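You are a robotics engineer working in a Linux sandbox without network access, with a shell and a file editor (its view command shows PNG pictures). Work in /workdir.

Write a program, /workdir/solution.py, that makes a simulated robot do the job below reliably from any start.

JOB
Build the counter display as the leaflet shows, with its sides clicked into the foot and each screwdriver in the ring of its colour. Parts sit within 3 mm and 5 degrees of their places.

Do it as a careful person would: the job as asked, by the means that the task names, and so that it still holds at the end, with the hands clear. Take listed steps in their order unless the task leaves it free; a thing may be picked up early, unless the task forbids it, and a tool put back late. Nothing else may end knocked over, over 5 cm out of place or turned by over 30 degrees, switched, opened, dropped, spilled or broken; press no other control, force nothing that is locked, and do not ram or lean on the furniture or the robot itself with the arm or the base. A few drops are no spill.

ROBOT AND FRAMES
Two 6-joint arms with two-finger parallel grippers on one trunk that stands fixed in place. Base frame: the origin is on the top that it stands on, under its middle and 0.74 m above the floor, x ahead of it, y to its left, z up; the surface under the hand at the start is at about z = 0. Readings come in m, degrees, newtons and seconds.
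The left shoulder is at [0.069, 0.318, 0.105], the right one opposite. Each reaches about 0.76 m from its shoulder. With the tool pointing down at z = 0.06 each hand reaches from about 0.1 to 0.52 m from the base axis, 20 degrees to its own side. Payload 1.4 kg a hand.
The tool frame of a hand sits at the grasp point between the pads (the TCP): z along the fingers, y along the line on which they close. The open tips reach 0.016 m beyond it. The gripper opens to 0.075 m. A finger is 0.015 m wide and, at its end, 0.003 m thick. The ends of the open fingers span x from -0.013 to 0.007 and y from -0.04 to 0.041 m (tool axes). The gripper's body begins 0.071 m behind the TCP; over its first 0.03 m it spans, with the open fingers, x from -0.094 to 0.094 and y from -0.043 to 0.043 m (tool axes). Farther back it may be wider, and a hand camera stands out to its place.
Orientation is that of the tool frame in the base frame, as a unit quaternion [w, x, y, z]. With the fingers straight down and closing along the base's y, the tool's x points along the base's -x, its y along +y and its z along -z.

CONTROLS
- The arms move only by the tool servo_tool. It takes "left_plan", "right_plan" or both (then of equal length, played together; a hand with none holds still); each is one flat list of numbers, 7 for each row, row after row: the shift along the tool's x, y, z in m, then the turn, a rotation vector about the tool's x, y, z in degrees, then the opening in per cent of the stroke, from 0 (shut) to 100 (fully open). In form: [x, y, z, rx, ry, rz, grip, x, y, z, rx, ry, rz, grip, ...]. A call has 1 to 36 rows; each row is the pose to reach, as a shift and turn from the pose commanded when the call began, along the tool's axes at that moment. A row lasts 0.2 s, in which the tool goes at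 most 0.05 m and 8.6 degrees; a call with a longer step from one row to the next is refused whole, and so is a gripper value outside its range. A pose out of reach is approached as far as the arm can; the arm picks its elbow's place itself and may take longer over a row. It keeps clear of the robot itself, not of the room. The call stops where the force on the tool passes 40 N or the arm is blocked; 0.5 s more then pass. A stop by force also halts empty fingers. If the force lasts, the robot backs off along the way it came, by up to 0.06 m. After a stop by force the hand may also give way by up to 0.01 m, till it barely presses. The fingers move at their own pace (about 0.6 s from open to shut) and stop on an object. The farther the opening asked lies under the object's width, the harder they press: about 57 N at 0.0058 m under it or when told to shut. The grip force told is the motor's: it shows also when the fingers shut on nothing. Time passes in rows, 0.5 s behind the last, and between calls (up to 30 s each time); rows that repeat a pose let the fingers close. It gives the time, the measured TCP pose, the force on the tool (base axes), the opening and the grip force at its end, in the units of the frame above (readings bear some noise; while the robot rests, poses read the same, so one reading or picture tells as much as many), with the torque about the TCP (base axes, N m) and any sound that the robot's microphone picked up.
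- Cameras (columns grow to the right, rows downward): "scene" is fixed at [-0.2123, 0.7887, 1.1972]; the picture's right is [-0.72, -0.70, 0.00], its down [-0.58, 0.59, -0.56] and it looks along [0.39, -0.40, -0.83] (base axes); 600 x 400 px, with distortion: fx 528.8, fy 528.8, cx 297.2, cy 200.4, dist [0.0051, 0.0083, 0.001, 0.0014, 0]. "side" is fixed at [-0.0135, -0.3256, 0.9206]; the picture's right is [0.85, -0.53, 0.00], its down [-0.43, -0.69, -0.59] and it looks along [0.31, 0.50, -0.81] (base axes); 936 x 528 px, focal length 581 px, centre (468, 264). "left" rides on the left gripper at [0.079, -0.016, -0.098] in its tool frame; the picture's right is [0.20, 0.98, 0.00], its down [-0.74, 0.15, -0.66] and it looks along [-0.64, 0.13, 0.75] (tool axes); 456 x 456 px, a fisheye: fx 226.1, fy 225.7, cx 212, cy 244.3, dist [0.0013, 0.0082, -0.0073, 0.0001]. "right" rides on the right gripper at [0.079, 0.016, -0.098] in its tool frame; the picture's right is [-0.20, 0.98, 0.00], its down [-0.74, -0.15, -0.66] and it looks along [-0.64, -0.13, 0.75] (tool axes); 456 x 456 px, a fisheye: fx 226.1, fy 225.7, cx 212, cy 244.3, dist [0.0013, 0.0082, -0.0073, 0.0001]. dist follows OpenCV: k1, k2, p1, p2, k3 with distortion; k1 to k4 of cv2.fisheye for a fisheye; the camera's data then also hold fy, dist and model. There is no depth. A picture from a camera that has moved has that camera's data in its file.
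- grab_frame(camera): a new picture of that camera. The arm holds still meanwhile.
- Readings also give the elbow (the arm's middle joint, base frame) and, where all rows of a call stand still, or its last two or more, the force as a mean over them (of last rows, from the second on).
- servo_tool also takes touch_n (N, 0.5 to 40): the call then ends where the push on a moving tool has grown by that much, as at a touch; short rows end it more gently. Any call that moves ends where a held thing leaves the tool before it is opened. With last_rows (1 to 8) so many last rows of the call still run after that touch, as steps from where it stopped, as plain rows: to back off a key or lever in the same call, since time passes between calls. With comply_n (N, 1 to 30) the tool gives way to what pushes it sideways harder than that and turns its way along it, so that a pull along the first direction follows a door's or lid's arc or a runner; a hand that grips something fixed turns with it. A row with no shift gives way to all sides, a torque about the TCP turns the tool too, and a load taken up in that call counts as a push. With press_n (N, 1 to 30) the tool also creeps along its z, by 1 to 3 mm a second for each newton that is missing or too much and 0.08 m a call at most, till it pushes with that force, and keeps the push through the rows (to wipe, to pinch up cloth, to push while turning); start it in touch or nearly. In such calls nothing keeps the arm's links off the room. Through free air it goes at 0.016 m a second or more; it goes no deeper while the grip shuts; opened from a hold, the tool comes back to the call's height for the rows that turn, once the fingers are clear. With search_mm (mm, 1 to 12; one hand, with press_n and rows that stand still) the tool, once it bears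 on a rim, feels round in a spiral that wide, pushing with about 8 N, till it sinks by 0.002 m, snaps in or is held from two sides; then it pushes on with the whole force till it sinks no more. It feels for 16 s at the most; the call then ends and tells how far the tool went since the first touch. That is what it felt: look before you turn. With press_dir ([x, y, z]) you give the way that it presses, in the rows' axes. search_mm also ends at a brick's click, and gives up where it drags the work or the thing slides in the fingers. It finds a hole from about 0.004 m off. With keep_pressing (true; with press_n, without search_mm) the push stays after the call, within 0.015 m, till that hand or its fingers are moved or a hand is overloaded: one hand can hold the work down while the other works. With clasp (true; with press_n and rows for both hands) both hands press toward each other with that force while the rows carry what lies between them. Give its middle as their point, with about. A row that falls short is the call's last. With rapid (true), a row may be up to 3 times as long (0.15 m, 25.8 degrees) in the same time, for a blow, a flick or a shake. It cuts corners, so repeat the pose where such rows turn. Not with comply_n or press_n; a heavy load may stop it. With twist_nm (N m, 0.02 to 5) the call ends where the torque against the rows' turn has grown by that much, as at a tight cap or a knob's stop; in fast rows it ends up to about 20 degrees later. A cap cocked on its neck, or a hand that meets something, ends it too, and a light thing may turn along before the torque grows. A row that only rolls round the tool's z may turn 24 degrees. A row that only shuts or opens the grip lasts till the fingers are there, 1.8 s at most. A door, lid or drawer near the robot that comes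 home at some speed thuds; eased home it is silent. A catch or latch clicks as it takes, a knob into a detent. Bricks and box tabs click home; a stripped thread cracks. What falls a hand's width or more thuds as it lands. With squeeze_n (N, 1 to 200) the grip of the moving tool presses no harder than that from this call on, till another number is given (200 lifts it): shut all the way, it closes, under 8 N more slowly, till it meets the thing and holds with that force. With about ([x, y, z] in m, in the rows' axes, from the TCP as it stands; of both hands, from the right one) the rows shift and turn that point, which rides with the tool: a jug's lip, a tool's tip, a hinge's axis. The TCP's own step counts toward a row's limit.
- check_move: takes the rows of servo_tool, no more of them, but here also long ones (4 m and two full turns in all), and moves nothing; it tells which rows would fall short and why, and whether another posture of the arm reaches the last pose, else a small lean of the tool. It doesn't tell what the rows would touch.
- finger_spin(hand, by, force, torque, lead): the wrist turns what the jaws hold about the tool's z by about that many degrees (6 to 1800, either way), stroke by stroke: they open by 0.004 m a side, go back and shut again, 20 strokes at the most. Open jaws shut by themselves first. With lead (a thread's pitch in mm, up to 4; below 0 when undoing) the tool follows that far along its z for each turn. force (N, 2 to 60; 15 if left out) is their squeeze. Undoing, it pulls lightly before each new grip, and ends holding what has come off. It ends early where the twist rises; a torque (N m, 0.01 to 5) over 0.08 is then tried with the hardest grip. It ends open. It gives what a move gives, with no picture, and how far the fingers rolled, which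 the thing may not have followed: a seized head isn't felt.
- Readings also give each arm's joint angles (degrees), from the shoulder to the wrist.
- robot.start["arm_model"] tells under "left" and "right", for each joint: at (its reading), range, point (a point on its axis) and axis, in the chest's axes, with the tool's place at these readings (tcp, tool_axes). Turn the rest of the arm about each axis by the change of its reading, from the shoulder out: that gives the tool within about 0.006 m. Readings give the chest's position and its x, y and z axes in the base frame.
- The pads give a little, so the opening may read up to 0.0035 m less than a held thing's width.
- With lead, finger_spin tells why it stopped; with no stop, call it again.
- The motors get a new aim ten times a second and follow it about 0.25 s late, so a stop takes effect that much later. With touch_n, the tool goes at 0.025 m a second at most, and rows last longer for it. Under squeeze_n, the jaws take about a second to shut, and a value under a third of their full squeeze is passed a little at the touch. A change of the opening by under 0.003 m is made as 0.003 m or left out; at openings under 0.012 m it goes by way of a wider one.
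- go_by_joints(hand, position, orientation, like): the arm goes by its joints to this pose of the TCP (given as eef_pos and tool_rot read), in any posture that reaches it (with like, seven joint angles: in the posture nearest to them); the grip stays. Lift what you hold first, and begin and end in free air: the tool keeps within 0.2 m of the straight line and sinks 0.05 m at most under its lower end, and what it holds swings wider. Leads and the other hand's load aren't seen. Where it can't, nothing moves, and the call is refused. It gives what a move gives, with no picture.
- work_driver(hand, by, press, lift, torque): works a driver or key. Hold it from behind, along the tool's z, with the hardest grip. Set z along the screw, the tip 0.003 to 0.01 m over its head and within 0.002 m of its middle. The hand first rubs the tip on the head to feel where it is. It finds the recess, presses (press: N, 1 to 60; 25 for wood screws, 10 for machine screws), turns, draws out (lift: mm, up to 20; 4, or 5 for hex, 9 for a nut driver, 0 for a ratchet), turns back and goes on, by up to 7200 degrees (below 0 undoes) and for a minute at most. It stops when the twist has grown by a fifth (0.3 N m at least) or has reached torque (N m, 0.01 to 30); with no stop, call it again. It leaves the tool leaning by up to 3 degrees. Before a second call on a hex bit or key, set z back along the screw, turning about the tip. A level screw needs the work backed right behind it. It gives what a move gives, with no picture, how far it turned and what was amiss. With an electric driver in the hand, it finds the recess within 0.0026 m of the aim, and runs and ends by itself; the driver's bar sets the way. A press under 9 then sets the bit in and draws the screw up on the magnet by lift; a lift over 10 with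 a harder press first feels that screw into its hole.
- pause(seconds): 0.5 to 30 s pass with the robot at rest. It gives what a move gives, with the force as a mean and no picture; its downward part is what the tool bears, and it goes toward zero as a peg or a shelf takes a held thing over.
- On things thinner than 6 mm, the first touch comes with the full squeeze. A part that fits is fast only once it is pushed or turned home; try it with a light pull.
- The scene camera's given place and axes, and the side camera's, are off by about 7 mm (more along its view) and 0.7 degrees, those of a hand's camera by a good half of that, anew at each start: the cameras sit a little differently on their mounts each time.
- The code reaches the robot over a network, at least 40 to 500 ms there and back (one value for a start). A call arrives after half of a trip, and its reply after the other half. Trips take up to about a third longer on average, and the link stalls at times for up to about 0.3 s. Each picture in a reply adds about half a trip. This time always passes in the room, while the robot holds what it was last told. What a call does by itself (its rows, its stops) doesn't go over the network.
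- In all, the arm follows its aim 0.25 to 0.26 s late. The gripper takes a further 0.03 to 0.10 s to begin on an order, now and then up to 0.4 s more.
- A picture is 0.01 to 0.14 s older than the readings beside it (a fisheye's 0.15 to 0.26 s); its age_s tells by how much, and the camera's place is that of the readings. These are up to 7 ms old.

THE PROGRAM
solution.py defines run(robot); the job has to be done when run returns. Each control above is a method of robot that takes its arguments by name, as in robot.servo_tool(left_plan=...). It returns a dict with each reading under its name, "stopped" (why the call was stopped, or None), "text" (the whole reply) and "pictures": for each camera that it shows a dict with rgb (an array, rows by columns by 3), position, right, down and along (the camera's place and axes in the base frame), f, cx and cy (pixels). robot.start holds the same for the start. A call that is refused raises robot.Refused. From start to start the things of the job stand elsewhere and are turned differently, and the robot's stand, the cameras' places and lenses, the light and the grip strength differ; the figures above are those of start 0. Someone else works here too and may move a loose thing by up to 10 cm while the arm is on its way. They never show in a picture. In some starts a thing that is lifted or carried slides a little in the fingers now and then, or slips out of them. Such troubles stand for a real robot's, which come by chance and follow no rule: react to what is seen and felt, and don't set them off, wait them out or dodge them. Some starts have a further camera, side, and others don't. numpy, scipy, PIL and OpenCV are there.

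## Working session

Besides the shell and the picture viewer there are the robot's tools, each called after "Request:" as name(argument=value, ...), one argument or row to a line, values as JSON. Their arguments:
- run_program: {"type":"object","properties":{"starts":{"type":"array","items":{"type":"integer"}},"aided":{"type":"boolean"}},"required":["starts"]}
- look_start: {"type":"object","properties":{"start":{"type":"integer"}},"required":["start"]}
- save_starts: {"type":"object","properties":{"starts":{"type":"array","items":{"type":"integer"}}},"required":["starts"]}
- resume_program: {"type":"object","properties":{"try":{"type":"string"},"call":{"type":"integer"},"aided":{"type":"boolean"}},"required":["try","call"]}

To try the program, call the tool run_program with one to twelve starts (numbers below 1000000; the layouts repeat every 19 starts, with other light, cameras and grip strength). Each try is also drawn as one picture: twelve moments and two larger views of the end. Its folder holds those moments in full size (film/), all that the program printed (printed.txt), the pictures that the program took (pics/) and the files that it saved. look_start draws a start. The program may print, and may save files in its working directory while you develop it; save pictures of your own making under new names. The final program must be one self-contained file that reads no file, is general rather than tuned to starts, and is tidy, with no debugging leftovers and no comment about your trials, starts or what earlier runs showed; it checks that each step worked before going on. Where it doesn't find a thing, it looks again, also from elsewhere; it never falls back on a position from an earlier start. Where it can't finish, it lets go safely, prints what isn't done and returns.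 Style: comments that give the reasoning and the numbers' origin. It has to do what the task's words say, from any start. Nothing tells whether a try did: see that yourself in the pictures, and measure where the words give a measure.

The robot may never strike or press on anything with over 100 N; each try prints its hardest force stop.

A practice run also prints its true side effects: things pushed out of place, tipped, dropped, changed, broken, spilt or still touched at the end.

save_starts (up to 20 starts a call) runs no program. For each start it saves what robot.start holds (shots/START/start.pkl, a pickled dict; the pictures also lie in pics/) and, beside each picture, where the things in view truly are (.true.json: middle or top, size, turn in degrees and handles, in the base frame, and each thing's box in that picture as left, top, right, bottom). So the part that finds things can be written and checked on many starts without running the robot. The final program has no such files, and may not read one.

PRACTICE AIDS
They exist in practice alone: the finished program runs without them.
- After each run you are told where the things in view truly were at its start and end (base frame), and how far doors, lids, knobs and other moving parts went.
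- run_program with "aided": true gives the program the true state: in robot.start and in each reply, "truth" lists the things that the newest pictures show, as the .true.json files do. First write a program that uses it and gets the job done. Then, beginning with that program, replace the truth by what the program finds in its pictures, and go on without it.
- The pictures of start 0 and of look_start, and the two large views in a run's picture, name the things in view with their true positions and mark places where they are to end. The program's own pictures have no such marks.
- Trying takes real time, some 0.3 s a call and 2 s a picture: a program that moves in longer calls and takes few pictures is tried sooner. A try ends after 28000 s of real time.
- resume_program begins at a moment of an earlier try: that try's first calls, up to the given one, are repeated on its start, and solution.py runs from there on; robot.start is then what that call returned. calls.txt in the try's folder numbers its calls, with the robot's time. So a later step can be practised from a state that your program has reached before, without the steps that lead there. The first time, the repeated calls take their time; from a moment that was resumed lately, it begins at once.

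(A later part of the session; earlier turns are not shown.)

```bash
cd /workdir && cat src/h_job.py
```

```text
# ---------------------------------------------------------------------------------------------
# The job
# ---------------------------------------------------------------------------------------------

WEIGHT = 1.2   # N, about each part's; so much is handed to its seat before the fingers open


class Seat:
    """Where a part goes. `goals` are its equally good final poses in the base part's axes, `points`
    those of its points that enter the openings, `entry` the height over the goal at which they meet
    the rims, `play` the clearance there in x and y (m), and `loose` how far off it may come to rest
    once it is in. It is let go `drop` over the goal, leaning by `lean`; the hand may brush `ignore`."""

    def __init__(self, part, base, goals, points, entry, play, loose, drop=0.0, lean=0, ignore=()):
        self.part, self.base, self.goals = part, base, np.reshape(goals, (-1, 4, 4))
        self.points, self.entry, self.play, self.loose = np.array(points, float), entry, np.array(play), loose
        self.drop, self.lean, self.ignore, self.goal = drop, turn(1, lean), ignore, self.goals[0]
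        self.rise = entry + 0.015 - drop   # from so far over its release the part comes straight down
        self.arm = self.hand = None        # the arm that brings it, and the hand's pose that was planned
        self.misses, self.done = 0, False

    def releases(self):
        return self.base.place() @ up(self.drop) @ self.goals @ self.lean

    def offsets(self):
        """How far the entering points are off their final places, in the base part's axes."""
        return carry(inverse(self.base.place()) @ self.part.place(), self.points) - carry(self.goal, self.points)

    def astray(self):
        """Whether the part is too far off: the job allows 3 mm, and a picture may be wrong by 1 mm."""
        return np.abs(self.offsets()).max() > 0.002

    def needs_fetching(self):
        """Not so if the part was let go there, or slipped out right over its place: then a look comes first."""
        part = self.part
        if part.pose is None:
            return self.arm is None or gap(part.lost, self.base.place() @ self.goal)[0] > self.entry + 0.03
        return part.parent is not self.base or (part.name == "sign" and part.lost is None and self.astray())

    def tool(self, height, spot=(0, 0)):
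        """The hand's pose that holds the part this high over its goal."""
        return self.base.place() @ shift(*spot, height) @ self.goal @ self.lean @ inverse(self.part.pose)


ENDS = [(0, -SIDE_Y * MM, 0), (0, SIDE_Y * MM, 0)]


def side_seat(side, base, goal):
    return Seat(side, base, goal, [(0, 0, -TAB_DEPTH * MM)], TAB_DEPTH * MM, (0.0025, 0.0005), spread(1, 1))


def rest_seat(panel, rest):
    """A panel's own slot in the rest."""
    if panel.name != "sign":
        return side_seat(panel, rest, IN_REST[panel.name])
    goal = IN_REST["sign"]
    return Seat(panel, rest, goal @ turn(2, np.array([0, 180])), ENDS, REST_TOP * MM - goal[2, 3], (0.003, 0.001), spread(2, 2))


def seats(things):
    """The leaflet's steps 2 to 7, in its order."""
    foot = things["foot"]
    out = [side_seat(things[name], foot, shift(0, y * MM, FOOT_TOP * MM))
           for name, y in (("first side", SIDE_Y), ("second side", -SIDE_Y))]
    # For the rear finger to clear the upper rail, the lower one leans forward. At 8 degrees its
    # slots take up to 9 mm of the tenons; it is let go at 6 and slides down the rest by itself.
    out += [Seat(things[name], foot, shift(x * MM, 0, (FOOT_TOP + z) * MM), ENDS, TENON_HEIGHT * MM,
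                 (0.0015, 0.0005), spread((0.4, 0.4, 4), (1.5, 1, 0.1)), *way)
            for (name, (x, z)), way in zip(STEPS.items(), [(), (0.01, -8, [things["three-hole rail"]])])]
    out.append(Seat(things["sign"], foot, shift(FORK_X * MM, 0, (FOOT_TOP + FORK_BOTTOM) * MM) @ turn(2, np.array([0, 180])),
                    ENDS, (POST_TOP - FORK_BOTTOM) * MM, (0.0015, 0.01), spread((0.3, 4, 0.3), (0.1, 1, 0.1))))
    for name, colour in DRIVERS.items():
        rail, shaft = next(rail for rail in RINGS if colour in RINGS[rail]), things[name].shape.shaft
        goals = shift(0, RINGS[rail][colour] * MM, RAIL_TOP * MM) @ turn(2, np.arange(0, 360, 10))
        out.append(Seat(things[name], things[rail], goals, [(0, 0, -shaft)], shaft, (0.002, 0.002), spread(1, (2, 2, 8))))
    return out


class Builder(Handler):
    def __init__(self, robot):
        super().__init__(robot)
        self.seats = seats(self.things)
        self.friction = 4.0   # N, a first guess for sliding the foot

    def face_front(self):
        """Finds the foot's front: pale lettering runs 60 mm either way from the middle of that face."""
        foot = self.things["foot"]
        y, z = grid(np.arange(-115, 116, 5.0), [10, 13, 16])
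        face, middle, ends = np.c_[np.full(len(y), -66.0), y, z] * MM, np.abs(y) < 55, np.abs(y) > 75
        flips = (0, 180)
        for arm, k in self.viewpoints(*((carry(pose, face[::8]), -pose[:3, 0]) for pose in foot.place() @ turn(2, flips))):
            picture = self.watch(arm, foot)[0]
            eye, points = arm.camera.place(), carry(foot.place() @ turn(2, flips[k]), face)
            pixels = picture.pixels(carry(inverse(eye), points))
            seen = picture.within(pixels) & ~hidden(eye[:3, 3], points, join(self.world.boxes(), self.world.arm_boxes()))
            green = sample(picture.rgb, pixels[None])[0, :, 1]   # purple has little of it
            if min((seen & middle).sum(), (seen & ends).sum()) > 12:
                paler = green[seen & middle].mean() / np.median(green[seen & ends])
                foot.turn_over(turn(2, flips[k] + 180 * (paler < 1.3)))
                return
        raise Trouble("the foot's front can't be seen")

    def slide(self, way):
        """Pinches the foot and slides it along a way, as far as one hold serves and the foot follows."""
        foot, holds, arms = self.things["foot"], foot_holds(), list(self.arms.values())
        tools = (way @ holds.poses[:, None]).reshape(-1, 4, 4)
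        ratings = np.array([Space(self.world, arm, holds.opening, ignore=[foot], others=False).rate(
            tools, tools @ shift(z=-holds.back)).reshape(-1, len(way)) for arm in arms])
        counts = np.logical_and.accumulate(ratings > GOOD, -1).sum(-1)
        k, j = np.unravel_index((counts - 20 * holds.costs + ratings.mean(-1) - 99 * (counts < 3)).argmax(), counts.shape)
        arm, hold = arms[k], holds.poses[j]
        if counts[k, j] < 3:
            raise Trouble("no hand can slide the foot")
        self.park(self.other(arm))
        if not self.reach(arm, foot, hold, holds):
            return
        self.grip(arm, 0)
        for poses in np.array_split(way[1:counts[k, j]], counts[k, j] // 3):
            if abs(arm.width - holds.width) > 0.005:
                break
            foot.attach(arm)
            try:
                for pose in poses:
                    self.drag(arm, pose, hold)
                self.bear(arm, arm.place())
            finally:
                arm.loosen(2 * SLOP)   # what is left of the pull bends the arm
                foot.loosen(spread(2, 3), hold)
                foot.settle(*foot.shape.stances[0])
            self.examine([arm], foot, spread((4, 4, 0), (0, 0, 5)), hold)
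            moved, turned = gap(foot.place(), poses[-1])
            if moved > 0.025 or turned > 15:
                break
        self.grip(arm, holds.opening)
        self.move(arm, arm.place() @ shift(z=-holds.back - 0.03), 0.005, pace=0.008)
        self.watch(arm, foot)

    def drag(self, arm, pose, hold):
        """One step of a slide. Friction would bend the arm by 30 mm, so it is added to the aim: it
        acts against the step as if at 75 mm, the mean radius of the foot's underside. How strong it
        is, is learnt from how far the foot falls short."""
        def way_left():
            level = arm.place() @ inverse(hold)
            x, y = carry(inverse(pose), level[:3, 3])[:2]
            return -np.array([x, y, 0.075 * np.radians(heading((inverse(pose) @ level)[:3, 0]))])

        for _ in range(3):
            x, y, spin = direction = unit(way_left())
            self.exert(arm, pose @ hold, self.friction * np.array([x, y, 0, 0, 0, 0.075 * spin]) @ adjoint(inverse(pose)), 0.006)
            self.friction = np.clip(self.friction + 120 * way_left() @ direction, 1, 14)
            if np.linalg.norm(way_left()) < 0.006:
                break

    def outlook(self, remaining):
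        """How well the arms reach the hardest of these seats, as the foot now lies."""
        before, ratings = self.world.save(), []
        for seat in remaining:
            ratings.append(Planner(self.world, seat.part, seat.releases(), seat.rise, seat.ignore).wanted.max())
            seat.part.reset(seat.base, seat.goal, seat.loose)
        self.world.restore(before)
        return min(ratings)

    def set_foot(self):
        """Step 1. The arms can only build with the front roughly toward them and at a fair
        distance, so a foot that lies otherwise is slid there."""
        foot = self.things["foot"]
        for _ in range(10):
            if foot.lost is not None:
                self.search(foot)
            if abs(heading(foot.place()[:3, 0])) < 25 and self.outlook(self.seats) > 0.3:
                return
            self.put_down()
            way, asides = turning_way(self.world)
            if asides:
                thing, spots = asides.popitem()
                holds = holds_for(thing)
                self.lay_down(thing, spots[self.obtain(thing, lambda: spots, holds.lift)], holds)
            else:
                self.slide(way)
        raise Trouble("the foot would not slide to where the arms can build")

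    def post(self, seat):
        """Sends the free hand to where its camera shows the held part and its openings, across the pads."""
        arm, helper = seat.arm, self.other(seat.arm)
        rims = carry(seat.base.place() @ up(seat.entry + MM) @ seat.goal, seat.points)
        points = np.vstack([carry(seat.part.place(), seat.part.shape.skin(0.1)), *np.linspace(rims, rims + [0, 0, 0.03], 8)])
        across = arm.place()[:3, 1]
        facing = unit(across * np.sign(across @ (helper.base[:3, 3] - rims[0])) + [0, 0, 0.5])
        later = [arm.solve(seat.tool(seat.drop) @ shift(z=-back))[0] for back in (0, 0.06)]
        score, joints = plan_view(self.world, helper, points, facing, [None, *later])
        if score > 0:
            self.travel(helper, joints)

    def sight_in(self, seat):
        """Measures the held part against its base with both hands' cameras."""
        arm, root, planned = seat.arm, seat.base.root(), seat.base.place()
        root.loosen(spread((0.5, 0.5, 0), (0, 0, 0.2)))
        views = self.inspect(arm, self.other(arm))
        if max(borne_out(sights, root) for sights in views) < 0.5:
            root.lose()
            raise Trouble(f"the {root.name} is not where it was")
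        if max(borne_out(sights, seat.part) for sights in views) < 0.4:
            raise Trouble(f"the {seat.part.name} can't be made out in the hand")
        moved, turned = gap(planned, seat.base.place())
        if moved > 0.012 or turned > 5:
            raise Trouble(f"the {root.name} has been moved")
        # A driver may hang at any turn, so if it has rolled in the pads, the hand needn't follow.
        seat.goal = seat.goals[gap(seat.goals @ inverse(seat.part.pose), seat.hand)[1].argmin()]

    def engage(self, seat, depth=0.007):
        """Gets the part into its openings. The arm rests less exactly than their play, so it pecks:
        each miss rules out the place where it came down. Gives the place that let it in."""
        arm, above = seat.arm, seat.entry + 0.005
        spots = np.stack(grid(*[np.linspace(-0.004, 0.004, 33)] * 2), -1)
        odds = 1 / (1 + (spots ** 2).sum(1) / 0.0012 ** 2) ** 2
        hits = 1 / (1 + (((spots[:, None] - spots) / (seat.play + 0.0003)) ** 4).sum(-1))
        for _ in range(14):
            spot = spots[(hits @ odds).argmax()]
            self.move(arm, seat.tool(above, spot), 0.002, pace=0.006)
            self.sight_in(seat)
            self.move(arm, seat.tool(above, spot), 0.001)
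            where = seat.offsets().mean(0)[:2]
            for force in (0,) if seat.drop else (0, 4):   # just inside, friction may hold it
                self.bear(arm, seat.tool(seat.entry - depth, spot), force, pace=0.002)
                if seat.offsets()[:, 2].mean() > seat.entry - 0.2 * depth:
                    break
                arm.loosen(SLOP)   # a rim may bend the arm, which the readings don't tell
                self.sight_in(seat)
                if seat.offsets()[:, 2].max() < seat.entry - 0.4 * depth:
                    return seat.offsets().mean(0)[:2] * (seat.play < 0.005)
            odds *= 1 - 0.7 * hits[np.linalg.norm(spots - where, axis=1).argmin()]
            self.bear(arm, seat.tool(above, spot))
        raise Trouble(f"the {seat.part.name} does not go in")

    def sink(self, seat, spot):
        """Lowers a part that is in its openings, in stages, so that a jam is felt before it builds up force."""
        arm = seat.arm
        for height in [*np.arange(seat.entry - 0.018, 0.008, -0.028), seat.drop]:
            self.bear(arm, seat.tool(height, spot), WEIGHT * (height == 0), pace=0.005)
            if seat.offsets()[:, 2].min() > height + 0.008:
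                self.bear(arm, seat.tool(seat.entry + 0.008, spot))
                raise Trouble(f"the {seat.part.name} jams")

    def click(self, seat, spot):
        """Pushes a side home, harder and harder till its catch is heard. So hard a push may be stopped
        as blocked. That is passed over: to draw back after the click would lift the foot."""
        def push(force):
            with contextlib.suppress(Trouble):
                self.bear(seat.arm, seat.tool(0, spot), force)

        for newtons in range(5, 35, 5):
            push(newtons)
            if "snap" in self.sounds or "click" in self.sounds:
                push(0)
                return
        self.bear(seat.arm, seat.tool(seat.entry + 0.008, spot))
        raise Trouble(f"the {seat.part.name} did not click")

    def centre(self, seat, spot):
        """The sign has no stop along its forks, so it is set down anew till it is seen in the middle."""
        arm = seat.arm
        for _ in range(6):
            self.sight_in(seat)
            if abs(seat.offsets()[:, 1].mean()) < 0.0008:
                return
            self.move(arm, seat.tool(0.008, spot), 0.001, pace=0.005)
            self.bear(arm, seat.tool(0, spot), WEIGHT)

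    def release(self, seat):
        """Lets the part go and draws the fingers off it. They open most for the sign: a stretched arm
        strays 6 mm on the way back, and a finger that brushed the sign would drag it along its forks."""
        part, arm, rear = seat.part, seat.arm, seat.part.place() @ shift(0.02, 0, 0.006)
        part.reset(seat.base, seat.goal, seat.loose)
        self.grip(arm, arm.width + (0.005 if seat.drop else 0.03 if part.name == "sign" else 0.014))
        if seat.drop:   # more lean, about the rear finger's tip, frees it from between the rails
            self.bear(arm, rear @ shift(0.001) @ turn(1, -5) @ inverse(rear) @ arm.place())
        self.move(arm, arm.place() @ shift(z=-holds_for(part).back), 0.005, pace=0.008)

    def press(self, seat, force):
        """A rail that tips as it is let go wedges on its tenons. The shut fingers, turned as they
        held it, push on its highest part: the edge, beyond the 20 mm tenons, levers it free."""
        slope = (inverse(seat.base.place() @ seat.goal) @ seat.part.place())[2, :2]
        x, y = np.clip(slope * [1, 4], [-0.015, -0.06], [0.015, 0.06])
        tips = shift(*-seat.hand[:3, 3]) @ seat.hand @ shift(z=-TIP_REACH)

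        def tool(height):
            return seat.base.place() @ seat.goal @ shift(x, y, height + RAIL_TOP * MM) @ seat.lean @ tips

        self.move(seat.arm, tool(0.035))
        self.grip(seat.arm, 0)
        self.move(seat.arm, tool(0.02), 0.001, pace=0.006)
        self.bear(seat.arm, tool(0), force)
        self.bear(seat.arm, tool(0.035))
        self.grip(seat.arm, 0.04)

    def confirm(self, seat):
        """Looks at a part that has been let go, with both hands unless its own sees it edge-on. If
        they don't see it, they look from elsewhere."""
        part, front = seat.part, unit(seat.base.place()[:3, :3] @ [-1, 0, 1])
        part.reset(seat.base, seat.goal, seat.loose)
        elsewhere = ([arm] for arm, _ in self.viewpoints((carry(part.place(), part.shape.skin(0.1)), front)))
        for arms in itertools.chain([[seat.arm] * (not part.shape.flat) + [self.other(seat.arm)]], elsewhere):
            if max(borne_out(sights, part) for sights in self.examine(arms, part, spread((3, 3, 7), 3))) > 0.45:
                return
        seat.done = False
        part.lose()
        self.search(part)   # if it is nowhere else, the next attempt looks at its place again
        raise Trouble(f"the {part.name} is not in its place")

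    def hover(self, seat):
        """Brings the part over its place. A long move ends up to 20 mm off, and the part may have slid
        in the pads on the way, so it ends well up, and farther in front if that gives more room."""
        arm, (front, height) = seat.arm, grid([0, 0.02], [0.018, 0.03, 0.043])
        tools = seat.tool(seat.entry + height, (-front, 0))
        joints, room = arm.solve(tools)
        gaps = np.minimum(self.space(arm).clearance(joints), 0.015) + 0.1 * (height - front)
        self.go(arm, tools[np.where(room > 3, gaps, -1).argmax()])

    def insert(self, seat):
        """Fetches the part and lowers it into its openings. Gives the place that let it in."""
        seat.goal = seat.goals[self.obtain(seat.part, seat.releases, seat.rise, seat.ignore)]
        seat.arm, seat.hand = seat.part.parent, seat.goal @ inverse(seat.part.pose)
        seat.misses += 1
        if seat.misses > 1:   # it may sit in the pads otherwise than the hand's own camera made out
            self.post(seat)
            self.inspect(seat.arm, self.other(seat.arm))
        self.park(self.other(seat.arm))
        self.hover(seat)
        self.post(seat)
        self.sight_in(seat)
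        self.sounds = ""
        spot = self.engage(seat)
        self.sink(seat, spot)
        seat.misses = 0
        return spot

    def install(self, seat):
        part = seat.part
        if seat.misses > 1 and part.name not in IN_REST:   # another hold may show it better
            seat.misses = 0
            self.put_down()
        if seat.needs_fetching():
            spot = self.insert(seat)
            if part.name == "sign":
                self.centre(seat, spot)
            elif part.name in IN_REST:
                self.click(seat, spot)
            self.release(seat)
        self.confirm(seat)
        for force in (6, 10, 14):
            if part.name in RINGS and seat.offsets()[:, 2].max() > 0.002:
                self.press(seat, force)
                self.confirm(seat)
        # A clicked side or a hanging driver can't be partly in place.
        if part.name in (*RINGS, "sign") and seat.astray():
            raise Trouble(f"the {part.name} sits {np.abs(seat.offsets()).max() / MM:.1f} mm off its place")
        if part.name not in DRIVERS:   # its fit holds it more exactly than a picture tells
            along = seat.offsets()[:, 1].mean() * (part.name == "sign")
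            part.reset(seat.base, shift(y=along) @ seat.goal, spread(0.2, 0.1))
        seat.done = True

    def put_down(self):
        """Empties the hands: a panel goes back into the rest, anything else onto a free spot."""
        for thing in filter(None, map(self.held, self.arms.values())):
            if thing.name in IN_REST:
                seat = rest_seat(thing, self.things["rest"])
                self.insert(seat)
                self.release(seat)
            else:
                self.lay_down(thing, Planner(self.world, thing, thing.place()[None], 0).spot(), holds_for(thing))

    def review(self):
        """Looks over the finished display, as a later step may have knocked a driver out."""
        foot = self.things["foot"]
        points = np.vstack([carry(part.place(), part.shape.skin(0.1)) for part in self.world.members(foot)])
        drivers = [seat for seat in self.seats if seat.part.name in DRIVERS]
        unseen = drivers
        for arm, _ in self.viewpoints((points[::4], unit(foot.place()[:3, :3] @ [-1, 0, 1]))):
            sights = self.watch(arm, foot)[1].values()
            unseen = [seat for seat in unseen if borne_out(sights, seat.part) < 0.45]
            if not unseen:
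                break
        for seat in unseen:
            self.install(seat)

    def insist(self, step, *arguments):
        """Does a step, and begins it anew from wherever things are if something goes wrong. Gives
        whether it was done."""
        for attempt in range(8):
            try:
                if attempt:
                    self.recover()
                step(*arguments)
                return True
            except (Trouble, ValueError) as trouble:   # a ValueError is a fit without a solution
                print(f"{step.__name__}: {trouble}")
        return False

    def withdraw(self):
        """Takes the hands away. What no place could be found for is lowered till it touches."""
        for arm in self.arms.values():
            thing = self.held(arm)
            if thing:
                with contextlib.suppress(Trouble):
                    self.play(arm, between(arm.aim, up(0.02 - arm.aim[2, 3]) @ arm.aim, np.linspace(0, 1, 26)), touch_n=4)
                self.grip(arm, STROKE)
                thing.attach(None)
                self.recover()
            self.park(arm)

    def build(self):
        steps = [(self.survey,), (self.face_front,), (self.set_foot,), *((self.install, seat) for seat in self.seats), (self.review,)]
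        finished = all(self.insist(*step) for step in steps)
        self.insist(self.put_down)
        self.insist(self.withdraw)
        if finished:
            print("The display is built.")
        else:
            print("Not done:", ", ".join(seat.part.name for seat in self.seats if not seat.done) or "the last look over it")


def run(robot):
    Builder(robot).build()
```

```bash
cd /workdir && cat src/c_vision.py | sed -n 1,330p
```

```text
# ---------------------------------------------------------------------------------------------
# Pictures
# ---------------------------------------------------------------------------------------------

# ln(red / green) and ln(blue / green) of each material once the table is made grey, the share of
# that which is left where the surface shines, and the scatter.
COLOURS = {PURPLE: (0.95, 0.62, 0.4, 0.16), WOOD: (0.27, -0.45, 0.65, 0.1), RED: (1.4, -0.3, 0.55, 0.2),
           BLUE: (-0.55, 0.72, 0.5, 0.17), YELLOW: (0.25, -1.8, 0.47, 0.17), GREEN: (-0.9, -0.68, 0.55, 0.18),
           ORANGE: (0.75, -0.85, 0.7, 0.13), PAPER: (0.05, -0.08, 0.0, 0.1)}


def chroma(rgb):
    logs = np.log(rgb + 3)   # the 3 counts keep the grain of dark pixels from looking like colour
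    return logs[..., ::2] - logs[..., 1:2]


def sample(image, pixels):
    """Interpolated values at pixels (rows x columns x 2)."""
    return cv2.remap(image, pixels.astype(np.float32), None, cv2.INTER_LINEAR, borderMode=cv2.BORDER_REPLICATE)


def hidden(eye, points, boxes):
    """Which points lie behind one of the boxes (a stack of poses, and half sizes)."""
    poses, half = boxes
    local = inverse(poses)
    start = carry(local, eye)[:, None].astype(np.float32)
    way = carry(local, points).astype(np.float32) - start
    way[way == 0] = 1e-9
    middle, reach = -start / way, np.abs(half[:, None].astype(np.float32) / way)
    enter, leave = (middle - reach).max(-1), (middle + reach).min(-1)
    return ((enter < leave) & (enter < 1) & (enter > 0)).any(0)


class Picture:
    def __init__(self, camera, data):
        self.camera, self.data = camera, data
        self.fisheye = data.get("model") == "fisheye"
        self.rgb = data["rgb"].astype(np.float32)
        self.tones = np.sqrt(self.rgb)   # evens out the grain between light and dark
        self.maps = {}

    def pixels(self, local):
        """Where points in the camera's axes are drawn."""
        data, k = self.data, self.data.get("dist", np.zeros(5))
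        x, y, z = np.moveaxis(local, -1, 0)
        if self.fisheye:
            radius = np.hypot(x, y) + 1e-12
            angle = np.minimum(np.arctan2(radius, z), 1.4)
            scale = angle * np.polyval([*k[3::-1], 1], angle * angle) / radius
            x, y = x * scale, y * scale
        else:
            x, y = np.clip([x, y] / np.maximum(z, 1e-3), -2, 2)
            square = x * x + y * y
            scale = np.polyval([k[4], k[1], k[0], 1], square)
            x, y = (x * scale + 2 * k[2] * x * y + k[3] * (square + 2 * x * x),
                    y * scale + 2 * k[3] * x * y + k[2] * (square + 2 * y * y))
        return np.stack([data["f"] * x + data["cx"], data.get("fy", data["f"]) * y + data["cy"]], -1)

    def within(self, pixels, margin=3):
        size = np.array(self.rgb.shape[1::-1])
        inside = ((pixels > margin) & (pixels < size - 1 - margin)).all(-1)
        if self.fisheye:   # the corners beyond the lens's circle are black
            inside &= np.linalg.norm(pixels - size / 2, axis=-1) < 0.52 * size[0] - margin
        return inside

    def balance(self, eye):
        """Takes the colour cast off: the table, gathered over this camera's pictures, is grey."""
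        table = np.stack(grid(np.arange(0.05, 0.5, 0.02), np.arange(-0.4, 0.5, 0.02), 0.0), -1)
        pixels = self.pixels(carry(inverse(eye), table))
        smooth = cv2.GaussianBlur(self.rgb, (0, 0), 0.6)
        seen = sample(smooth, pixels[None])[0][self.within(pixels)]
        greys = chroma(seen)[(np.abs(chroma(seen)).max(-1) < 0.25) & (seen.min(-1) > 55)]
        self.camera.greys = np.vstack([self.camera.greys, greys])[:3000]
        self.chroma = chroma(smooth) - np.median(self.camera.greys, 0).astype(np.float32)
        self.light = smooth.max(-1)

    def likeness(self, colour):
        """How well each pixel fits the material: 0 to 1."""
        if colour not in self.maps:
            grey = ramp(np.abs(self.chroma).max(-1), 0.45, 0.25)
            if colour == BLACK:
                value = grey * ramp(self.light, 90, 60)
            elif colour == STEEL:
                value = grey
            else:
                a, b, faded, scatter = COLOURS[colour]
                share = np.clip(self.chroma @ np.float32([a, b]) / (a * a + b * b), faded, 1.3)
                miss = np.hypot(self.chroma[..., 0] - share * a, self.chroma[..., 1] - share * b)
                value = ramp(miss, 1.6 * scatter, 0.7 * scatter)
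                if colour == PAPER:
                    value = value * ramp(self.light / np.median(self.light[self.light > 55]), 1.05, 1.3)
            self.maps[colour] = value.astype(np.float32)
        return self.maps[colour]

    def probe(self, shape, poses, eye, boxes):
        """For each pose of a stack: how much of the shape's colours the picture shows (-1 to 1),
        and the share of its probes that are in view."""
        pixels = self.pixels(carry(inverse(eye) @ poses, shape.probes[:, :3]))
        seen = self.within(pixels) & (sample(self.blocked(eye, boxes), pixels) < 0.5)
        total, share = np.zeros((2, len(poses)))
        colours, signs = shape.probes[:, 3:].T
        wanted = np.unique(colours[signs > 0])
        for colour in wanted:
            values = sample(self.likeness(int(colour)), pixels)
            inner, outer = (colours == colour) & (signs > 0), (colours == colour) & (signs < 0)
            total += ((2 * values - 1) * seen)[:, inner].mean(1)
            share += seen[:, inner].mean(1)
            if outer.any():
                total -= (values * seen)[:, outer].mean(1)
        return total / len(wanted), share / len(wanted)

    def blocked(self, eye, boxes):
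        """A mask of what the arms cover."""
        if "arms" not in self.maps:
            mask = np.zeros(self.rgb.shape[:2], np.float32)
            spread = np.stack(grid(*[np.linspace(-1, 1, 4)] * 3), -1)
            for pose, half in zip(*boxes):
                local = carry(inverse(eye) @ pose, spread * half)
                if (local[:, 2] > 0.02).sum() > 8:
                    cv2.fillConvexPoly(mask, cv2.convexHull(self.pixels(local[local[:, 2] > 0.02]).astype(np.int32)), 1)
            self.maps["arms"] = mask
        return self.maps["arms"]

    def trace(self, pixels, normals, reach, colours, kinds):
        """Looks along each normal, `reach` pixels either way, for the edge that is expected there.
        Gives how far out it lies and how clear it is (0 to 1)."""
        steps = np.arange(-np.ceil(reach.max()) - 3, np.ceil(reach.max()) + 3.1, 0.5)
        lines = pixels[:, None] + steps[:, None] * normals[:, None]
        along = (normals[:, ::-1] * [1, -1])[:, None]
        tones = sum(sample(self.tones, lines + k * along) for k in (-0.8, 0, 0.8)) / 3
        change = cv2.GaussianBlur(tones[:, 2:] - tones[:, :-2], (5, 1), 1.0)[:, 4:-4]
        contrast = np.linalg.norm(change, axis=-1)
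        like = np.zeros(lines.shape[:2], np.float32)
        for colour in np.unique(colours):
            like[colours == colour] = sample(self.likeness(int(colour)), lines[colours == colour])
        inner = np.maximum(like[:, 2:-8], like[:, :-10] * 0.8)
        outer = np.minimum(like[:, 8:-2], like[:, 10:])
        kind, darker = kinds[:, None], change.sum(-1) < 0
        fits = np.select([kind == RIM, kind == OPENING, colours[:, None] == STEEL],
                         [0.7 * np.maximum(inner, outer) * (0.4 + 0.6 * np.minimum(inner, outer)), inner * darker, 0.7],
                         inner * (1 - 0.55 * outer))
        peak = np.zeros_like(fits, bool)
        peak[:, 1:-1] = (contrast[:, 1:-1] >= contrast[:, :-2]) & (contrast[:, 1:-1] > contrast[:, 2:])
        steps = steps[5:-5]
        clear = peak * fits * ramp(contrast, 0.12, 0.4) * (0.6 + 0.4 * ramp(contrast, 0.4, 2.0))
        clear = clear * (np.abs(steps) <= reach[:, None])
        best = np.clip((clear * np.exp(-0.7 * (steps / reach[:, None]) ** 2)).argmax(1), 1, len(steps) - 2)
        rows = np.arange(len(best))
        before, at, after = (contrast[rows, best + k] for k in (-1, 0, 1))
        fine = np.clip(0.5 * (before - after) / np.minimum(before - 2 * at + after, -1e-6), -0.5, 0.5)
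        return steps[best] + 0.5 * fine, clear[rows, best]


# ---------------------------------------------------------------------------------------------
# What is known of the room. One Kalman filter holds the things, the cameras and the arms' own
# errors, so that each picture of any thing also tells where the hand truly is.
# ---------------------------------------------------------------------------------------------

SLOP = spread(1.2, 0.3)   # how far a hand lies from where the model of its arm's errors puts it


class Node:
    """A camera or a thing: its pose in its parent's axes (or the base's), known only roughly."""

    def __init__(self, world, name, parent=None, pose=None, shape=None, sigma=np.zeros(6)):
        self.world, self.name, self.parent, self.pose, self.shape = world, name, parent, pose, shape
        self.span = world.allot(self, sigma)
        self.greys = np.zeros((1, 2))
        self.lost = None   # where it last was, while it is missing
        self.tried = []    # the arms and holds with which it was reached for

    def place(self):
        own = self.pose @ from_step(self.world.trial[self.span][:6])
        return self.parent.place() @ own if self.parent else own

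    def slope(self):
        """The node's step in base axes for each of the filter's unknowns."""
        out = self.parent.slope() if self.parent else np.zeros((6, len(self.world.trial)))
        out[:, self.span] += adjoint(self.place())
        return out

    def commit(self):
        if self.pose is not None:
            self.pose = self.pose @ from_step(self.world.trial[self.span][:6])

    def loosen(self, sigma, about=np.eye(4)):
        """Allows for an unseen move about a frame given in the node's axes."""
        span, root = slice(self.span.start, self.span.start + 6), adjoint(about) * sigma
        self.world.cover[span, span] += root @ root.T

    def reset(self, parent, pose, sigma):
        self.parent, self.pose, self.lost = parent, pose, None
        self.world.cover[self.span] = self.world.cover[:, self.span] = 0
        self.loosen(sigma)

    def attach(self, parent):
        """Gives the node another parent; its place and what is known of it stay."""
        place, change = self.place(), np.eye(len(self.world.trial))
        change[self.span] = adjoint(inverse(place)) @ (self.slope() - (parent.slope() if parent else 0))
        self.world.cover = change @ self.world.cover @ change.T
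        self.parent, self.pose = parent, inverse(parent.place()) @ place if parent else place

    def turn_over(self, symmetry):
        """Swaps the pose for one that looks the same."""
        change = np.eye(len(self.world.trial))
        change[self.span, self.span] = adjoint(inverse(symmetry))
        self.pose, self.world.cover = self.pose @ symmetry, change @ self.world.cover @ change.T

    def settle(self, stance, sigma):
        """Takes it as measured that the thing rests in this stance: at that height and level."""
        self.attach(None)
        world, frame = self.world, self.place() @ inverse(stance)
        level = shift(*frame[:2, 3]) @ turn(2, heading(frame[:3, 0]))
        rows = (adjoint(inverse(level)) @ self.slope())[2:5] / sigma[2:5, None]
        gain = np.linalg.solve(rows @ world.cover @ rows.T + np.eye(3), rows @ world.cover).T
        world.trial = -gain @ (to_step(inverse(level) @ frame)[2:5] / sigma[2:5])
        world.commit(world.cover - gain @ rows @ world.cover)

    def lose(self, fallen=False):
        """Marks the thing as missing. Unless it has fallen, its old place stays out of bounds."""
        self.lost = self.place()
        if fallen:
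            self.parent = self.pose = None

    def distance(self, points):
        """How far each point lies from the thing's boxes."""
        local = carry(inverse(self.place()), points)[..., None, :] - self.shape.boxes[:, 0]
        return box_distance(local, self.shape.boxes[:, 1]).min(-1)

    def pose_in(self, ancestor):
        return np.eye(4) if self is ancestor else self.parent.pose_in(ancestor) @ self.pose

    def root(self):
        return self.parent.root() if self.parent else self

    def rides(self, other):
        return self is other or (self.parent is not None and self.parent.rides(other))


class Arm(Node):
    """The tool's true pose. Behind a small leftover step (the node's own pose), the unknowns are
    each joint's zero error, each joint's sag per N m, and a step of the whole arm."""

    def __init__(self, world, hand, start):
        sigma = np.r_[SLOP, np.radians([1, 1, 1, 3, 3, 3]), np.radians([0, 0.1, 0.2, 0.6, 0.6, 0.6]), spread(5, 0.5)]
        super().__init__(world, hand, None, np.eye(4), None, sigma)
        self.errors = np.r_[np.zeros(6), np.radians([0, 0.05, 0.15, 0.4, 0.6, 0.6]), np.zeros(6)]
        self.base = shift(0.06, 0.3 if hand == "left" else -0.3, 0.1051)
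        # Pointing down, the tips are off by millimetres though the angles are off by degrees: the
        # arm's step largely undoes the zero errors there.
        usual = self.base @ shift(0.3, 0, -0.05) @ DOWN
        axes, tie = joint_axes(self.base, solve_joints(self.base, usual)[0]), np.eye(len(sigma))
        tie[18:21, 6:12] = -(axes[:3] + np.cross(axes[3:].T, usual[:3, 3]).T)
        world.cover[self.span, self.span] = (tie * sigma) @ (tie * sigma).T
        self.read_joints = None
        self.note(start)
        self.aim = self.read
        # Only the mount is taken from a picture's data: its place and the tool's reading are about
        # 1 mm apart, so mixing the two would spoil every aim.
        self.camera = Node(world, hand, self, inverse(self.read) @ camera_pose(start["pictures"][hand]), sigma=spread(3, 0.3))

    def note(self, reply):
        """Takes a new reading. The farther the joints went, the less of the leftover step stays."""
        w, x, y, z = reply[self.name + "_tool_rot"]
        self.read, self.width = shift(*reply[self.name + "_eef_pos"]), reply[self.name + "_width"]
        self.read[:3, :3] = Rotation.from_quat([x, y, z, w]).as_matrix()
        joints = solve_joints(self.base, self.read)[0]
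        if self.read_joints is not None:
            self.slacken(np.exp(-np.linalg.norm(joints - self.read_joints) / 40))
        self.read_joints = joints

    def slacken(self, keep):
        own = slice(self.span.start, self.span.start + 6)
        self.pose = from_step(keep * to_step(self.pose))
        self.world.cover[own] *= keep
        self.world.cover[:, own] *= keep
        self.loosen(SLOP * np.sqrt(1 - keep ** 2))

    def truth(self, read_joints):
        """The base and joint angles that put a faultless arm's tool where this one's truly is."""
        zero, sag, step = (self.errors + self.world.trial[self.span][6:]).reshape(3, 6)
        return self.base @ from_step(step), read_joints + np.degrees(zero + sag * weight_torques(read_joints))

    def tool(self, read_joints):
        return link_poses(*self.truth(read_joints))[-1] @ super().place()

    def place(self):
        return self.tool(self.read_joints)

    def links(self, read_joints):
        """The links as they stand between the fixed shoulder and the tool's true pose."""
        tool = self.tool(read_joints)
        return [*link_poses(self.base, solve_joints(self.base, tool)[0])[:-1], tool]

    def room(self, read_joints):
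        """Degrees to the nearest limit: the commands end at the read angles, the joints at their true ones."""
        return np.minimum(joint_room(read_joints), solve_joints(self.base, self.tool(read_joints))[1])

    def solve(self, tool):
        """The joint readings at which the tool truly has this pose, and their room to the limits."""
        read = true = solve_joints(self.truth(self.read_joints)[0], tool @ inverse(self.pose))[0]
        for _ in range(2):
            read = read + true - self.truth(read)[1]
        return read, np.minimum(joint_room(read), solve_joints(self.base, tool)[1])

    def slope(self):
        base, joints = self.truth(self.read_joints)
        axes, out = joint_axes(base, joints), np.zeros((6, len(self.world.trial)))
        out[:, self.span] = np.c_[adjoint(self.place()), axes, axes * weight_torques(self.read_joints), adjoint(base)]
        return out

    def commit(self):
        super().commit()
        self.errors = self.errors + self.world.trial[self.span][6:]

    def boxes(self, joints=None):
        links = self.links(self.read_joints if joints is None else joints)
        return gather([(pose, boxes, 0) for pose, boxes in zip(links, arm_boxes(self.width))])


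def camera_pose(data):
    out = shift(*data["position"])
    out[:3, :3] = Rotation.from_matrix(np.c_[data["right"], data["down"], data["along"]]).as_matrix()
    return out


def gather(items):
    """Poses and half sizes of all boxes, from (pose, boxes, shrink) triples."""
    return (np.concatenate([pose @ shift(*boxes[:, 0].T) for pose, boxes, _ in items]),
            np.concatenate([np.maximum(boxes[:, 1] - shrink, 1e-5) for _, boxes, shrink in items]))
```

```bash
cd /workdir && cat src/c_vision.py | sed -n 330,690p
```

```text
            np.concatenate([np.maximum(boxes[:, 1] - shrink, 1e-5) for _, boxes, shrink in items]))


def join(*boxes):
    return tuple(np.concatenate(part) for part in zip(*boxes))


class Sight:
    """The edges of one thing that a picture should show, and how the picture bears them out."""

    def __init__(self, picture, thing, shape, eye, boxes):
        self.picture, self.thing = picture, thing
        relative = inverse(eye) @ thing.place()
        edges = shape.edges
        toward = unit(inverse(relative)[:3, 3] - edges[:, :3])
        # Edge-on, a board's edges lie so close that they get mixed up, which feigns a move within its plane.
        self.edge_on = shape.flat and np.abs(toward[:, 0]).mean() < 0.25
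        first, second = (edges[:, 6:9] * toward).sum(1), (edges[:, 9:12] * toward).sum(1)
        kinds, rim = edges[:, 13].copy(), edges[:, 13] == RIM
        outline = rim & (first * second < 0)
        crease = rim & (np.minimum(first, second) > 0.15) & ((edges[:, 6:9] * edges[:, 9:12]).sum(1) < 0.3)
        kinds[outline] = OUTLINE
        keep = (kinds == OUTLINE) | crease | (~rim & (first > 0.2))
        # Round a hole the colour lies outside, so `away` always leads off the colour.
        away = edges[:, 9:12] + edges[:, 6:9] * rim[:, None] * np.where(outline, 1, -1)[:, None]
        local = carry(relative, edges[:, :3])
        pixels = picture.pixels(local)
        tangent = (picture.pixels(local + 1e-4 * edges[:, 3:6] @ relative[:3, :3].T) - pixels) / 1e-4
        length = np.linalg.norm(tangent, axis=1)
        facing = keep.sum()
        keep &= picture.within(pixels, 5) & (local[:, 2] > 0.01) & (length > 1e-3)
        if boxes is not None and keep.any():
            keep[keep] = ~hidden(eye[:3, 3], carry(eye, local[keep]), boxes)
        normals = unit(tangent[:, ::-1] * [1, -1])
        side = picture.pixels(local + 1e-4 * away @ relative[:3, :3].T) - pixels
        self.normals = (normals * np.sign((normals * side).sum(1))[:, None])[keep]
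        self.points, self.colours, self.kinds = edges[keep, :3], edges[keep, 12], kinds[keep]
        # Samples closer than about 4 pixels share their grain, so together they count as one.
        self.worth = np.minimum(length[keep] * 3.5 * MM / 4, 1)
        self.share, self.support = keep.sum() / max(facing, 1), 0.0

    def project(self, eye):
        """Pixels, and their shift along the normals for a step of the thing in base axes."""
        points = carry(self.thing.place(), self.points)
        local = carry(inverse(eye), points)
        pixels = self.picture.pixels(local)
        moved = self.picture.pixels(local + 1e-5 * eye[:3, None, :3])
        gradient = ((moved - pixels) * self.normals).sum(-1).T / 1e-5
        return pixels, np.c_[gradient, np.cross(points, gradient)]

    def contrast(self, poses):
        """For each pose of the thing in the camera's axes: how much more of its colours lies just
        inside its edges than just outside."""
        pixels, out = self.picture.pixels(carry(poses, self.points)), np.zeros(len(poses))
        for colour in np.unique(self.colours[self.kinds != RIM]):
            own, like = (self.colours == colour) & (self.kinds != RIM), self.picture.likeness(int(colour))
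            for step in (1.5 * self.normals[own], 5 * self.normals[own]):
                out += (sample(like, pixels[:, own] - step) - sample(like, pixels[:, own] + step)) @ self.worth[own]
        return out / 2

    def measure(self, eye, cover, limit):
        pixels, rows = self.project(eye)
        self.reach = np.clip(2.5 * np.sqrt(((rows @ cover) * rows).sum(1) + 0.6), 2, limit)
        offsets, self.clear = self.picture.trace(pixels, self.normals, self.reach, self.colours, self.kinds)
        self.found = pixels + offsets[:, None] * self.normals
        self.support = (self.worth * (np.abs(offsets) < 1.2) * (self.clear > 0.2)).sum() / self.worth.sum()

    def equations(self, eye):
        """Six equations of unit noise for the thing's step against the camera."""
        pixels, rows = self.project(eye)
        miss = ((self.found - pixels) * self.normals).sum(1)
        noise = self.reach / 4
        weights = self.worth * self.clear / (noise ** 2 + miss ** 2)
        weights = weights / (1 + (weights * noise ** 2).sum() / 150)   # errors of the shape don't average out
        reduced = np.linalg.qr(np.vstack([np.c_[rows, miss] * np.sqrt(weights)[:, None], np.zeros((7, 7))]), "r")
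        return reduced[:6, :6], reduced[:6, 6]


def borne_out(sights, thing):
    """The support (see Sight) for a thing together with all that stands on it."""
    own = [sight for sight in sights if sight.thing.rides(thing)]
    return sum(sight.support * sight.worth.sum() for sight in own) / (sum(sight.worth.sum() for sight in own) + 1e-9)


class World:
    def __init__(self, start):
        self.nodes, self.trial, self.cover = [], np.zeros(0), np.zeros((0, 0))
        self.rng = np.random.default_rng(0)
        self.breadth = (0.0, 0.0)   # the y of the job's outermost things
        self.arms = {hand: Arm(self, hand, start) for hand in HANDS}
        # The fixed cameras are off by about 7 mm, more along their view, and 0.7 degrees.
        self.cameras = {name: self.arms[name].camera if name in HANDS else
                        Node(self, name, None, camera_pose(data), sigma=spread((6, 6, 10), 0.6))
                        for name, data in start["pictures"].items()}
        shapes = {"foot": foot_shape(), "rest": rest_shape(), "leaflet": leaflet_shape(), "sign": sign_shape()}
        shapes.update(dict.fromkeys(("first side", "second side"), side_shape()))
        shapes.update({name: rail_shape(rings) for name, rings in RINGS.items()})
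        shapes.update({name: driver_shape(colour, colour in RINGS["two-hole rail"]) for name, colour in DRIVERS.items()})
        self.things = {name: Node(self, name, shape=shape) for name, shape in shapes.items()}

    def allot(self, node, sigma):
        span = slice(len(self.trial), len(self.trial) + len(sigma))
        self.nodes.append(node)
        self.trial = np.zeros(span.stop)
        self.cover = np.pad(self.cover, (0, len(sigma)))
        self.cover[span, span] = np.diag(sigma ** 2)
        return span

    def known(self):
        return [thing for thing in self.things.values() if thing.root().pose is not None]

    def boxes(self):
        return gather([(thing.place(), thing.shape.boxes, thing.shape.shrink) for thing in self.known()])

    def arm_boxes(self):
        return join(*(arm.boxes() for arm in self.arms.values()))

    def picture(self, name, data):
        picture = Picture(self.cameras[name], data)
        picture.balance(picture.camera.place())
        return picture

    def commit(self, cover):
        for node in self.nodes:
            node.commit()
        self.trial, self.cover = np.zeros(len(self.trial)), (cover + cover.T) / 2

    def save(self):
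        return [dict(vars(node)) for node in self.nodes], self.cover.copy()

    def restore(self, saved):
        for node, fields in zip(self.nodes, saved[0]):
            vars(node).update(fields)
        self.trial, self.cover = np.zeros(len(self.trial)), saved[1].copy()

    def sights(self, picture, things):
        eye = picture.camera.place()
        boxes = join(self.arm_boxes(), self.boxes()) if things else None
        sights = [Sight(picture, thing, thing.shape, eye, boxes) for thing in things]
        return [sight for sight in sights if sight.worth.sum() > 6]

    def fit(self, picture, choose, limits):
        """Moves the trial state till the edges agree, with ever shorter searches. `choose` gives the
        sights for the present state. Gives them and the new covariance; commit makes both last."""
        camera, cover, sights = picture.camera, self.cover, []
        for k, limit in enumerate(limits):
            sights = choose() if k % 2 == 0 else sights
            if not sights:
                break
            slopes = [sight.thing.slope() - camera.slope() for sight in sights]
            eye = camera.place()
            for sight, slope in zip(sights, slopes):
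                sight.measure(eye, slope @ (0.5 ** (2 * k) * self.cover + cover) @ slope.T / (1 + (k == 0)), limit)
            for _ in range(2):
                eye = camera.place()
                rows, misses = zip(*(sight.equations(eye) for sight in sights))
                rows = np.vstack([row @ slope for row, slope in zip(rows, slopes)])
                gain = np.linalg.solve(rows @ self.cover @ rows.T + np.eye(len(rows)), rows @ self.cover).T
                self.trial = gain @ (np.concatenate(misses) + rows @ self.trial)
            cover = self.cover - gain @ rows @ self.cover
        return sights, cover

    def fit_fingers(self, picture):
        """The open fingers show how the camera sits on the hand. A fit can lock on to one finger
        alone, so it is begun anew from other mounts till it bears out both."""
        camera, arm = picture.camera, picture.camera.parent
        shape = finger_shape(arm.width)
        others = self.rng.multivariate_normal(np.zeros(6), 2 * self.cover[camera.span, camera.span], 15)
        for begin in (np.zeros(6), *others):
            self.trial[camera.span] = begin
            sights, cover = self.fit(picture, lambda: [Sight(picture, arm, shape, camera.place(), None)], (14, 9, 6, 4, 3, 2, 2))
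            if sights[0].support > 0.85:
                self.commit(cover)
                return
            self.trial = np.zeros(len(self.trial))

    def blur(self, picture, things):
        """By about how many pixels the things as a whole may be off in the picture."""
        eye = picture.camera.place()
        middle = np.mean([thing.place()[:3, 3] for thing in things], 0)
        slope = adjoint(shift(*-middle)) @ (np.mean([thing.slope() for thing in things], 0) - picture.camera.slope())
        off = np.sqrt(np.trace(slope[:3] @ self.cover @ slope[:3].T))
        return picture.data["f"] * off / max(np.linalg.norm(middle - eye[:3, 3]), 0.2)

    def aim(self, picture, things):
        """Where edges could be mixed up, first tries many poses of the camera against the things' colours."""
        camera, boxes = picture.camera, self.arm_boxes()
        places = [thing.place() for thing in things]
        slope = adjoint(inverse(camera.place())) @ (camera.slope() - np.mean([t.slope() for t in things], 0))
        prior = slope @ self.cover @ slope.T + np.diag(spread(0.1, 0.01) ** 2)
        eye, mean, cover = camera.place(), np.zeros(6), 2 * prior
        for count in (1500, 500, 300, 300):
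            steps = self.rng.multivariate_normal(mean, cover, count, method="cholesky")
            change = eye @ inverse(eye @ from_step(steps))
            score = -0.01 * (steps @ np.linalg.inv(prior) * steps).sum(1)
            for thing, place in zip(things, places):
                value, seen = picture.probe(thing.shape, change @ place, eye, boxes)
                score += value + seen
            best = steps[np.argsort(-score)[:15]]
            mean, cover = best.mean(0), np.cov(best.T) + 0.1 * cover
        self.trial = self.cover @ slope.T @ np.linalg.solve(prior, mean)

    def guess(self, picture, shape, stance, low, high):
        """Where on the table, between two corners, the picture's colours fit a shape that rests in
        this stance. Gives the best few poses with their scores."""
        eye, boxes, rng = picture.camera.place(), self.arm_boxes(), self.rng
        inner = shape.probes[shape.probes[:, 4] > 0]
        places = []
        for probe in rng.choice(inner, 12):
            point = carry(stance, probe[:3])
            spots = np.c_[rng.uniform(np.subtract(low, 0.1), np.add(high, 0.1), (30000, 2)), np.full(30000, point[2])]
            pixels = picture.pixels(carry(inverse(eye), spots))
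            spots = spots[picture.within(pixels) & (sample(picture.likeness(int(probe[3])), pixels[None])[0] > 0.5)]
            if len(spots):
                yaws = rng.uniform(-180, 180, 900)
                places.append(np.c_[(rng.choice(spots, 900) - carry(turn(2, yaws), point))[:, :2], yaws])
        if not places:
            return []

        def poses(rows):
            return shift(rows[:, 0], rows[:, 1]) @ turn(2, rows[:, 2]) @ stance

        def score(rows):
            value, seen = picture.probe(shape, poses(rows), eye, boxes)
            return np.where(((rows[:, :2] > low) & (rows[:, :2] < high)).all(1), value / (seen + 0.25), -1)

        places = np.vstack(places)
        scores, starts = score(places), []
        for _ in range(12):
            starts.append(places[scores.argmax()])
            apart = places - starts[-1]
            scores[(np.hypot(*apart[:, :2].T) < 0.025) & (np.abs(wrap(apart[:, 2])) < 20)] = -2
        best = np.array(starts)
        for scale in (1, 0.6, 0.35, 0.2):
            tries = best[:, None] + rng.normal(size=(len(best), 100, 3)) * np.multiply([0.009, 0.009, 6], scale)
            order = np.argsort(-score(tries.reshape(-1, 3)).reshape(len(best), -1), 1)[:, :5, None]
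            best = np.take_along_axis(tries, order, 1).mean(1)
        scores, found = score(best), []
        for k in np.argsort(-scores):
            if scores[k] > max(0.25, 0.75 * scores.max()) and all(
                    np.hypot(*(best[k] - best[j])[:2]) > 0.008 or abs(wrap(best[k, 2] - best[j, 2])) > 8 for j in found):
                found.append(k)
        return [(poses(best[[k]])[0], scores[k]) for k in found[:4]]

    def members(self, thing):
        return [other for other in self.things.values() if other.rides(thing)]

    def colours(self, picture, thing, place):
        """A shape with the probes of a thing and of all that stands on it, less those that they
        would hide from each other at about this place."""
        members, shape = self.members(thing), Shape()
        if len(members) == 1:
            return thing.shape
        eye = carry(inverse(place), picture.camera.place()[:3, 3])
        for member in members:
            probes = member.shape.probes
            points = carry(member.pose_in(thing), probes[:, :3])
            others = gather([(other.pose_in(thing), other.shape.boxes, 0) for other in members if other is not member])
            # Where a colour must not be, what stands behind counts as well.
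            clear = ~hidden(eye, points + (points - eye) * (probes[:, 4:] < 0), others)
            shape.probes = np.vstack([shape.probes, np.c_[points, probes[:, 3:]][clear]])
        return shape

    def find(self, picture, thing, low, high, mark=0):
        """Looks for a thing that rests on the table or in the rest. It counts as found where its
        colours fit and most of its edges are there. Gives the new mark, if that beats the old one."""
        camera, before, members = picture.camera, self.save(), self.members(thing)
        best, last = before, shift(*camera.place()[:2, 3]) if thing.pose is None else thing.place()
        reversible = thing.name == "foot" or (thing.name == "rest" and self.things["sign"] not in members)
        for stance, sigma in thing.shape.stances:
            for pose, score in self.guess(picture, self.colours(picture, thing, last), stance, low, high):
                if self.taken(thing, pose):
                    continue
                if reversible and pose[:3, 0] @ last[:3, 0] < 0:   # it looks alike from both ends
                    pose = pose @ turn(2, 180)
                # The guess shares the camera's error, which may be far more than its own.
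                thing.reset(camera, inverse(camera.place()) @ pose, np.zeros(6))
                thing.loosen(spread((5, 5, 10), (3, 3, 4)), inverse(stance))
                thing.settle(stance, sigma)
                sights, cover = self.fit(picture, lambda: self.sights(picture, members), (8, 6, 4, 3, 2, 2))
                self.commit(cover)
                support = borne_out(sights, thing)
                if support > thing.shape.proof - 0.1 * (len(members) > 1):
                    new = score + support * (0.5 + 0.5 * max(sight.share for sight in sights))
                    best, mark = (self.save(), new) if new > mark else (best, mark)
                self.restore(before)
        self.restore(best)
        return mark

    def find_near(self, picture, thing, sights):
        """Checks whether a thing on the table fits better somewhere near by, where someone may have put it."""
        place = thing.place()
        value, seen = picture.probe(self.colours(picture, thing, place), place[None], picture.camera.place(), self.arm_boxes())
        share = max((sight.share for sight in sights if sight.thing.rides(thing)), default=0)
        mark = max(value[0] / (seen[0] + 0.25) + borne_out(sights, thing) * (0.5 + 0.5 * share) + 0.2, 0.9)
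        return self.find(picture, thing, place[:2, 3] - 0.14, place[:2, 3] + 0.14, mark) > mark

    def rivals(self, sights, sigma, about):
        """Other poses of a thing, as steps about a frame in its axes, at which its colours fit
        all these sights about as well or better."""
        frames = [inverse(sight.picture.camera.place()) @ sight.thing.place() @ about for sight in sights]

        def poses(steps):
            return [frame @ from_step(steps * sigma) @ inverse(about) for frame in frames]

        def score(steps):
            contrast = sum(sight.contrast(pose) for sight, pose in zip(sights, poses(steps)))
            return contrast / sum(sight.worth.sum() for sight in sights) - 0.001 * (steps ** 2).sum(1)

        def apart(steps, step):
            """By how many pixels the poses differ."""
            pixels = np.concatenate([sight.picture.pixels(carry(pose, sight.points[::len(sight.points) // 12 + 1]))
                                     for sight, pose in zip(sights, poses(np.vstack([step, steps])))], 1)
            return np.linalg.norm(pixels[1:] - pixels[0], axis=-1).max(1)

        steps = self.rng.normal(size=(1500, 6)) * self.rng.uniform(0.3, 3, (1500, 1))
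        scores, found = score(steps), np.zeros((1, 6))
        least = 0.9 * score(found)[0]
        for _ in range(5):
            step = steps[scores.argmax()]
            scores[apart(steps, step) < 7] = -1
            for scale in (0.6, 0.4, 0.2):
                near = step + scale * self.rng.normal(size=(80, 6))
                step = near[np.argsort(-score(near))[:5]].mean(0)
            if score(step[None])[0] > least and apart(found, step).min() > 2:
                found = np.vstack([found, step])
        return found[1:] * sigma

    def refit(self, sights, sigma, about):
        """For a thing that may have moved farther than its edges are searched for: moves it to a
        rival pose if the pictures bear that out much better. Gives whether it did."""
        thing, before = sights[0].thing, self.save()

        def mark(step):
            thing.pose, total = thing.pose @ about @ from_step(step) @ inverse(about), 0
            thing.loosen(sigma / 2, about)
            for picture in (sight.picture for sight in sights[::-1]):
                new, cover = self.fit(picture, lambda: self.sights(picture, [thing]), (6, 4, 3, 2))
                self.commit(cover)
                total += sum(sight.support ** 3 * sight.worth.sum() * (sight.support > 0.4) for sight in new)
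            state = self.save()
            self.restore(before)
            return total, state

        best, state = max(map(mark, self.rivals(sights, sigma, about)), key=lambda pair: pair[0], default=(0, None))
        if not best or best < 1.3 * mark(np.zeros(6))[0]:
            return False
        self.restore(state)
        return True

    def taken(self, thing, pose):
        """Whether the thing would lie inside another one there."""
        middle = carry(pose, thing.shape.boxes[:, 0].mean(0))
        return any(other.distance(middle) < 0.003 for other in self.known() if not other.rides(thing))

    def fill_rest(self):
        """Puts the panels where they stand at first. They make the rest easier to find, and tell its ends apart."""
        for name, pose in IN_REST.items():
            part = self.things[name]
            part.reset(self.things["rest"], pose, np.maximum(part.shape.stances[0][1], spread(0.7, 0.4)))
```

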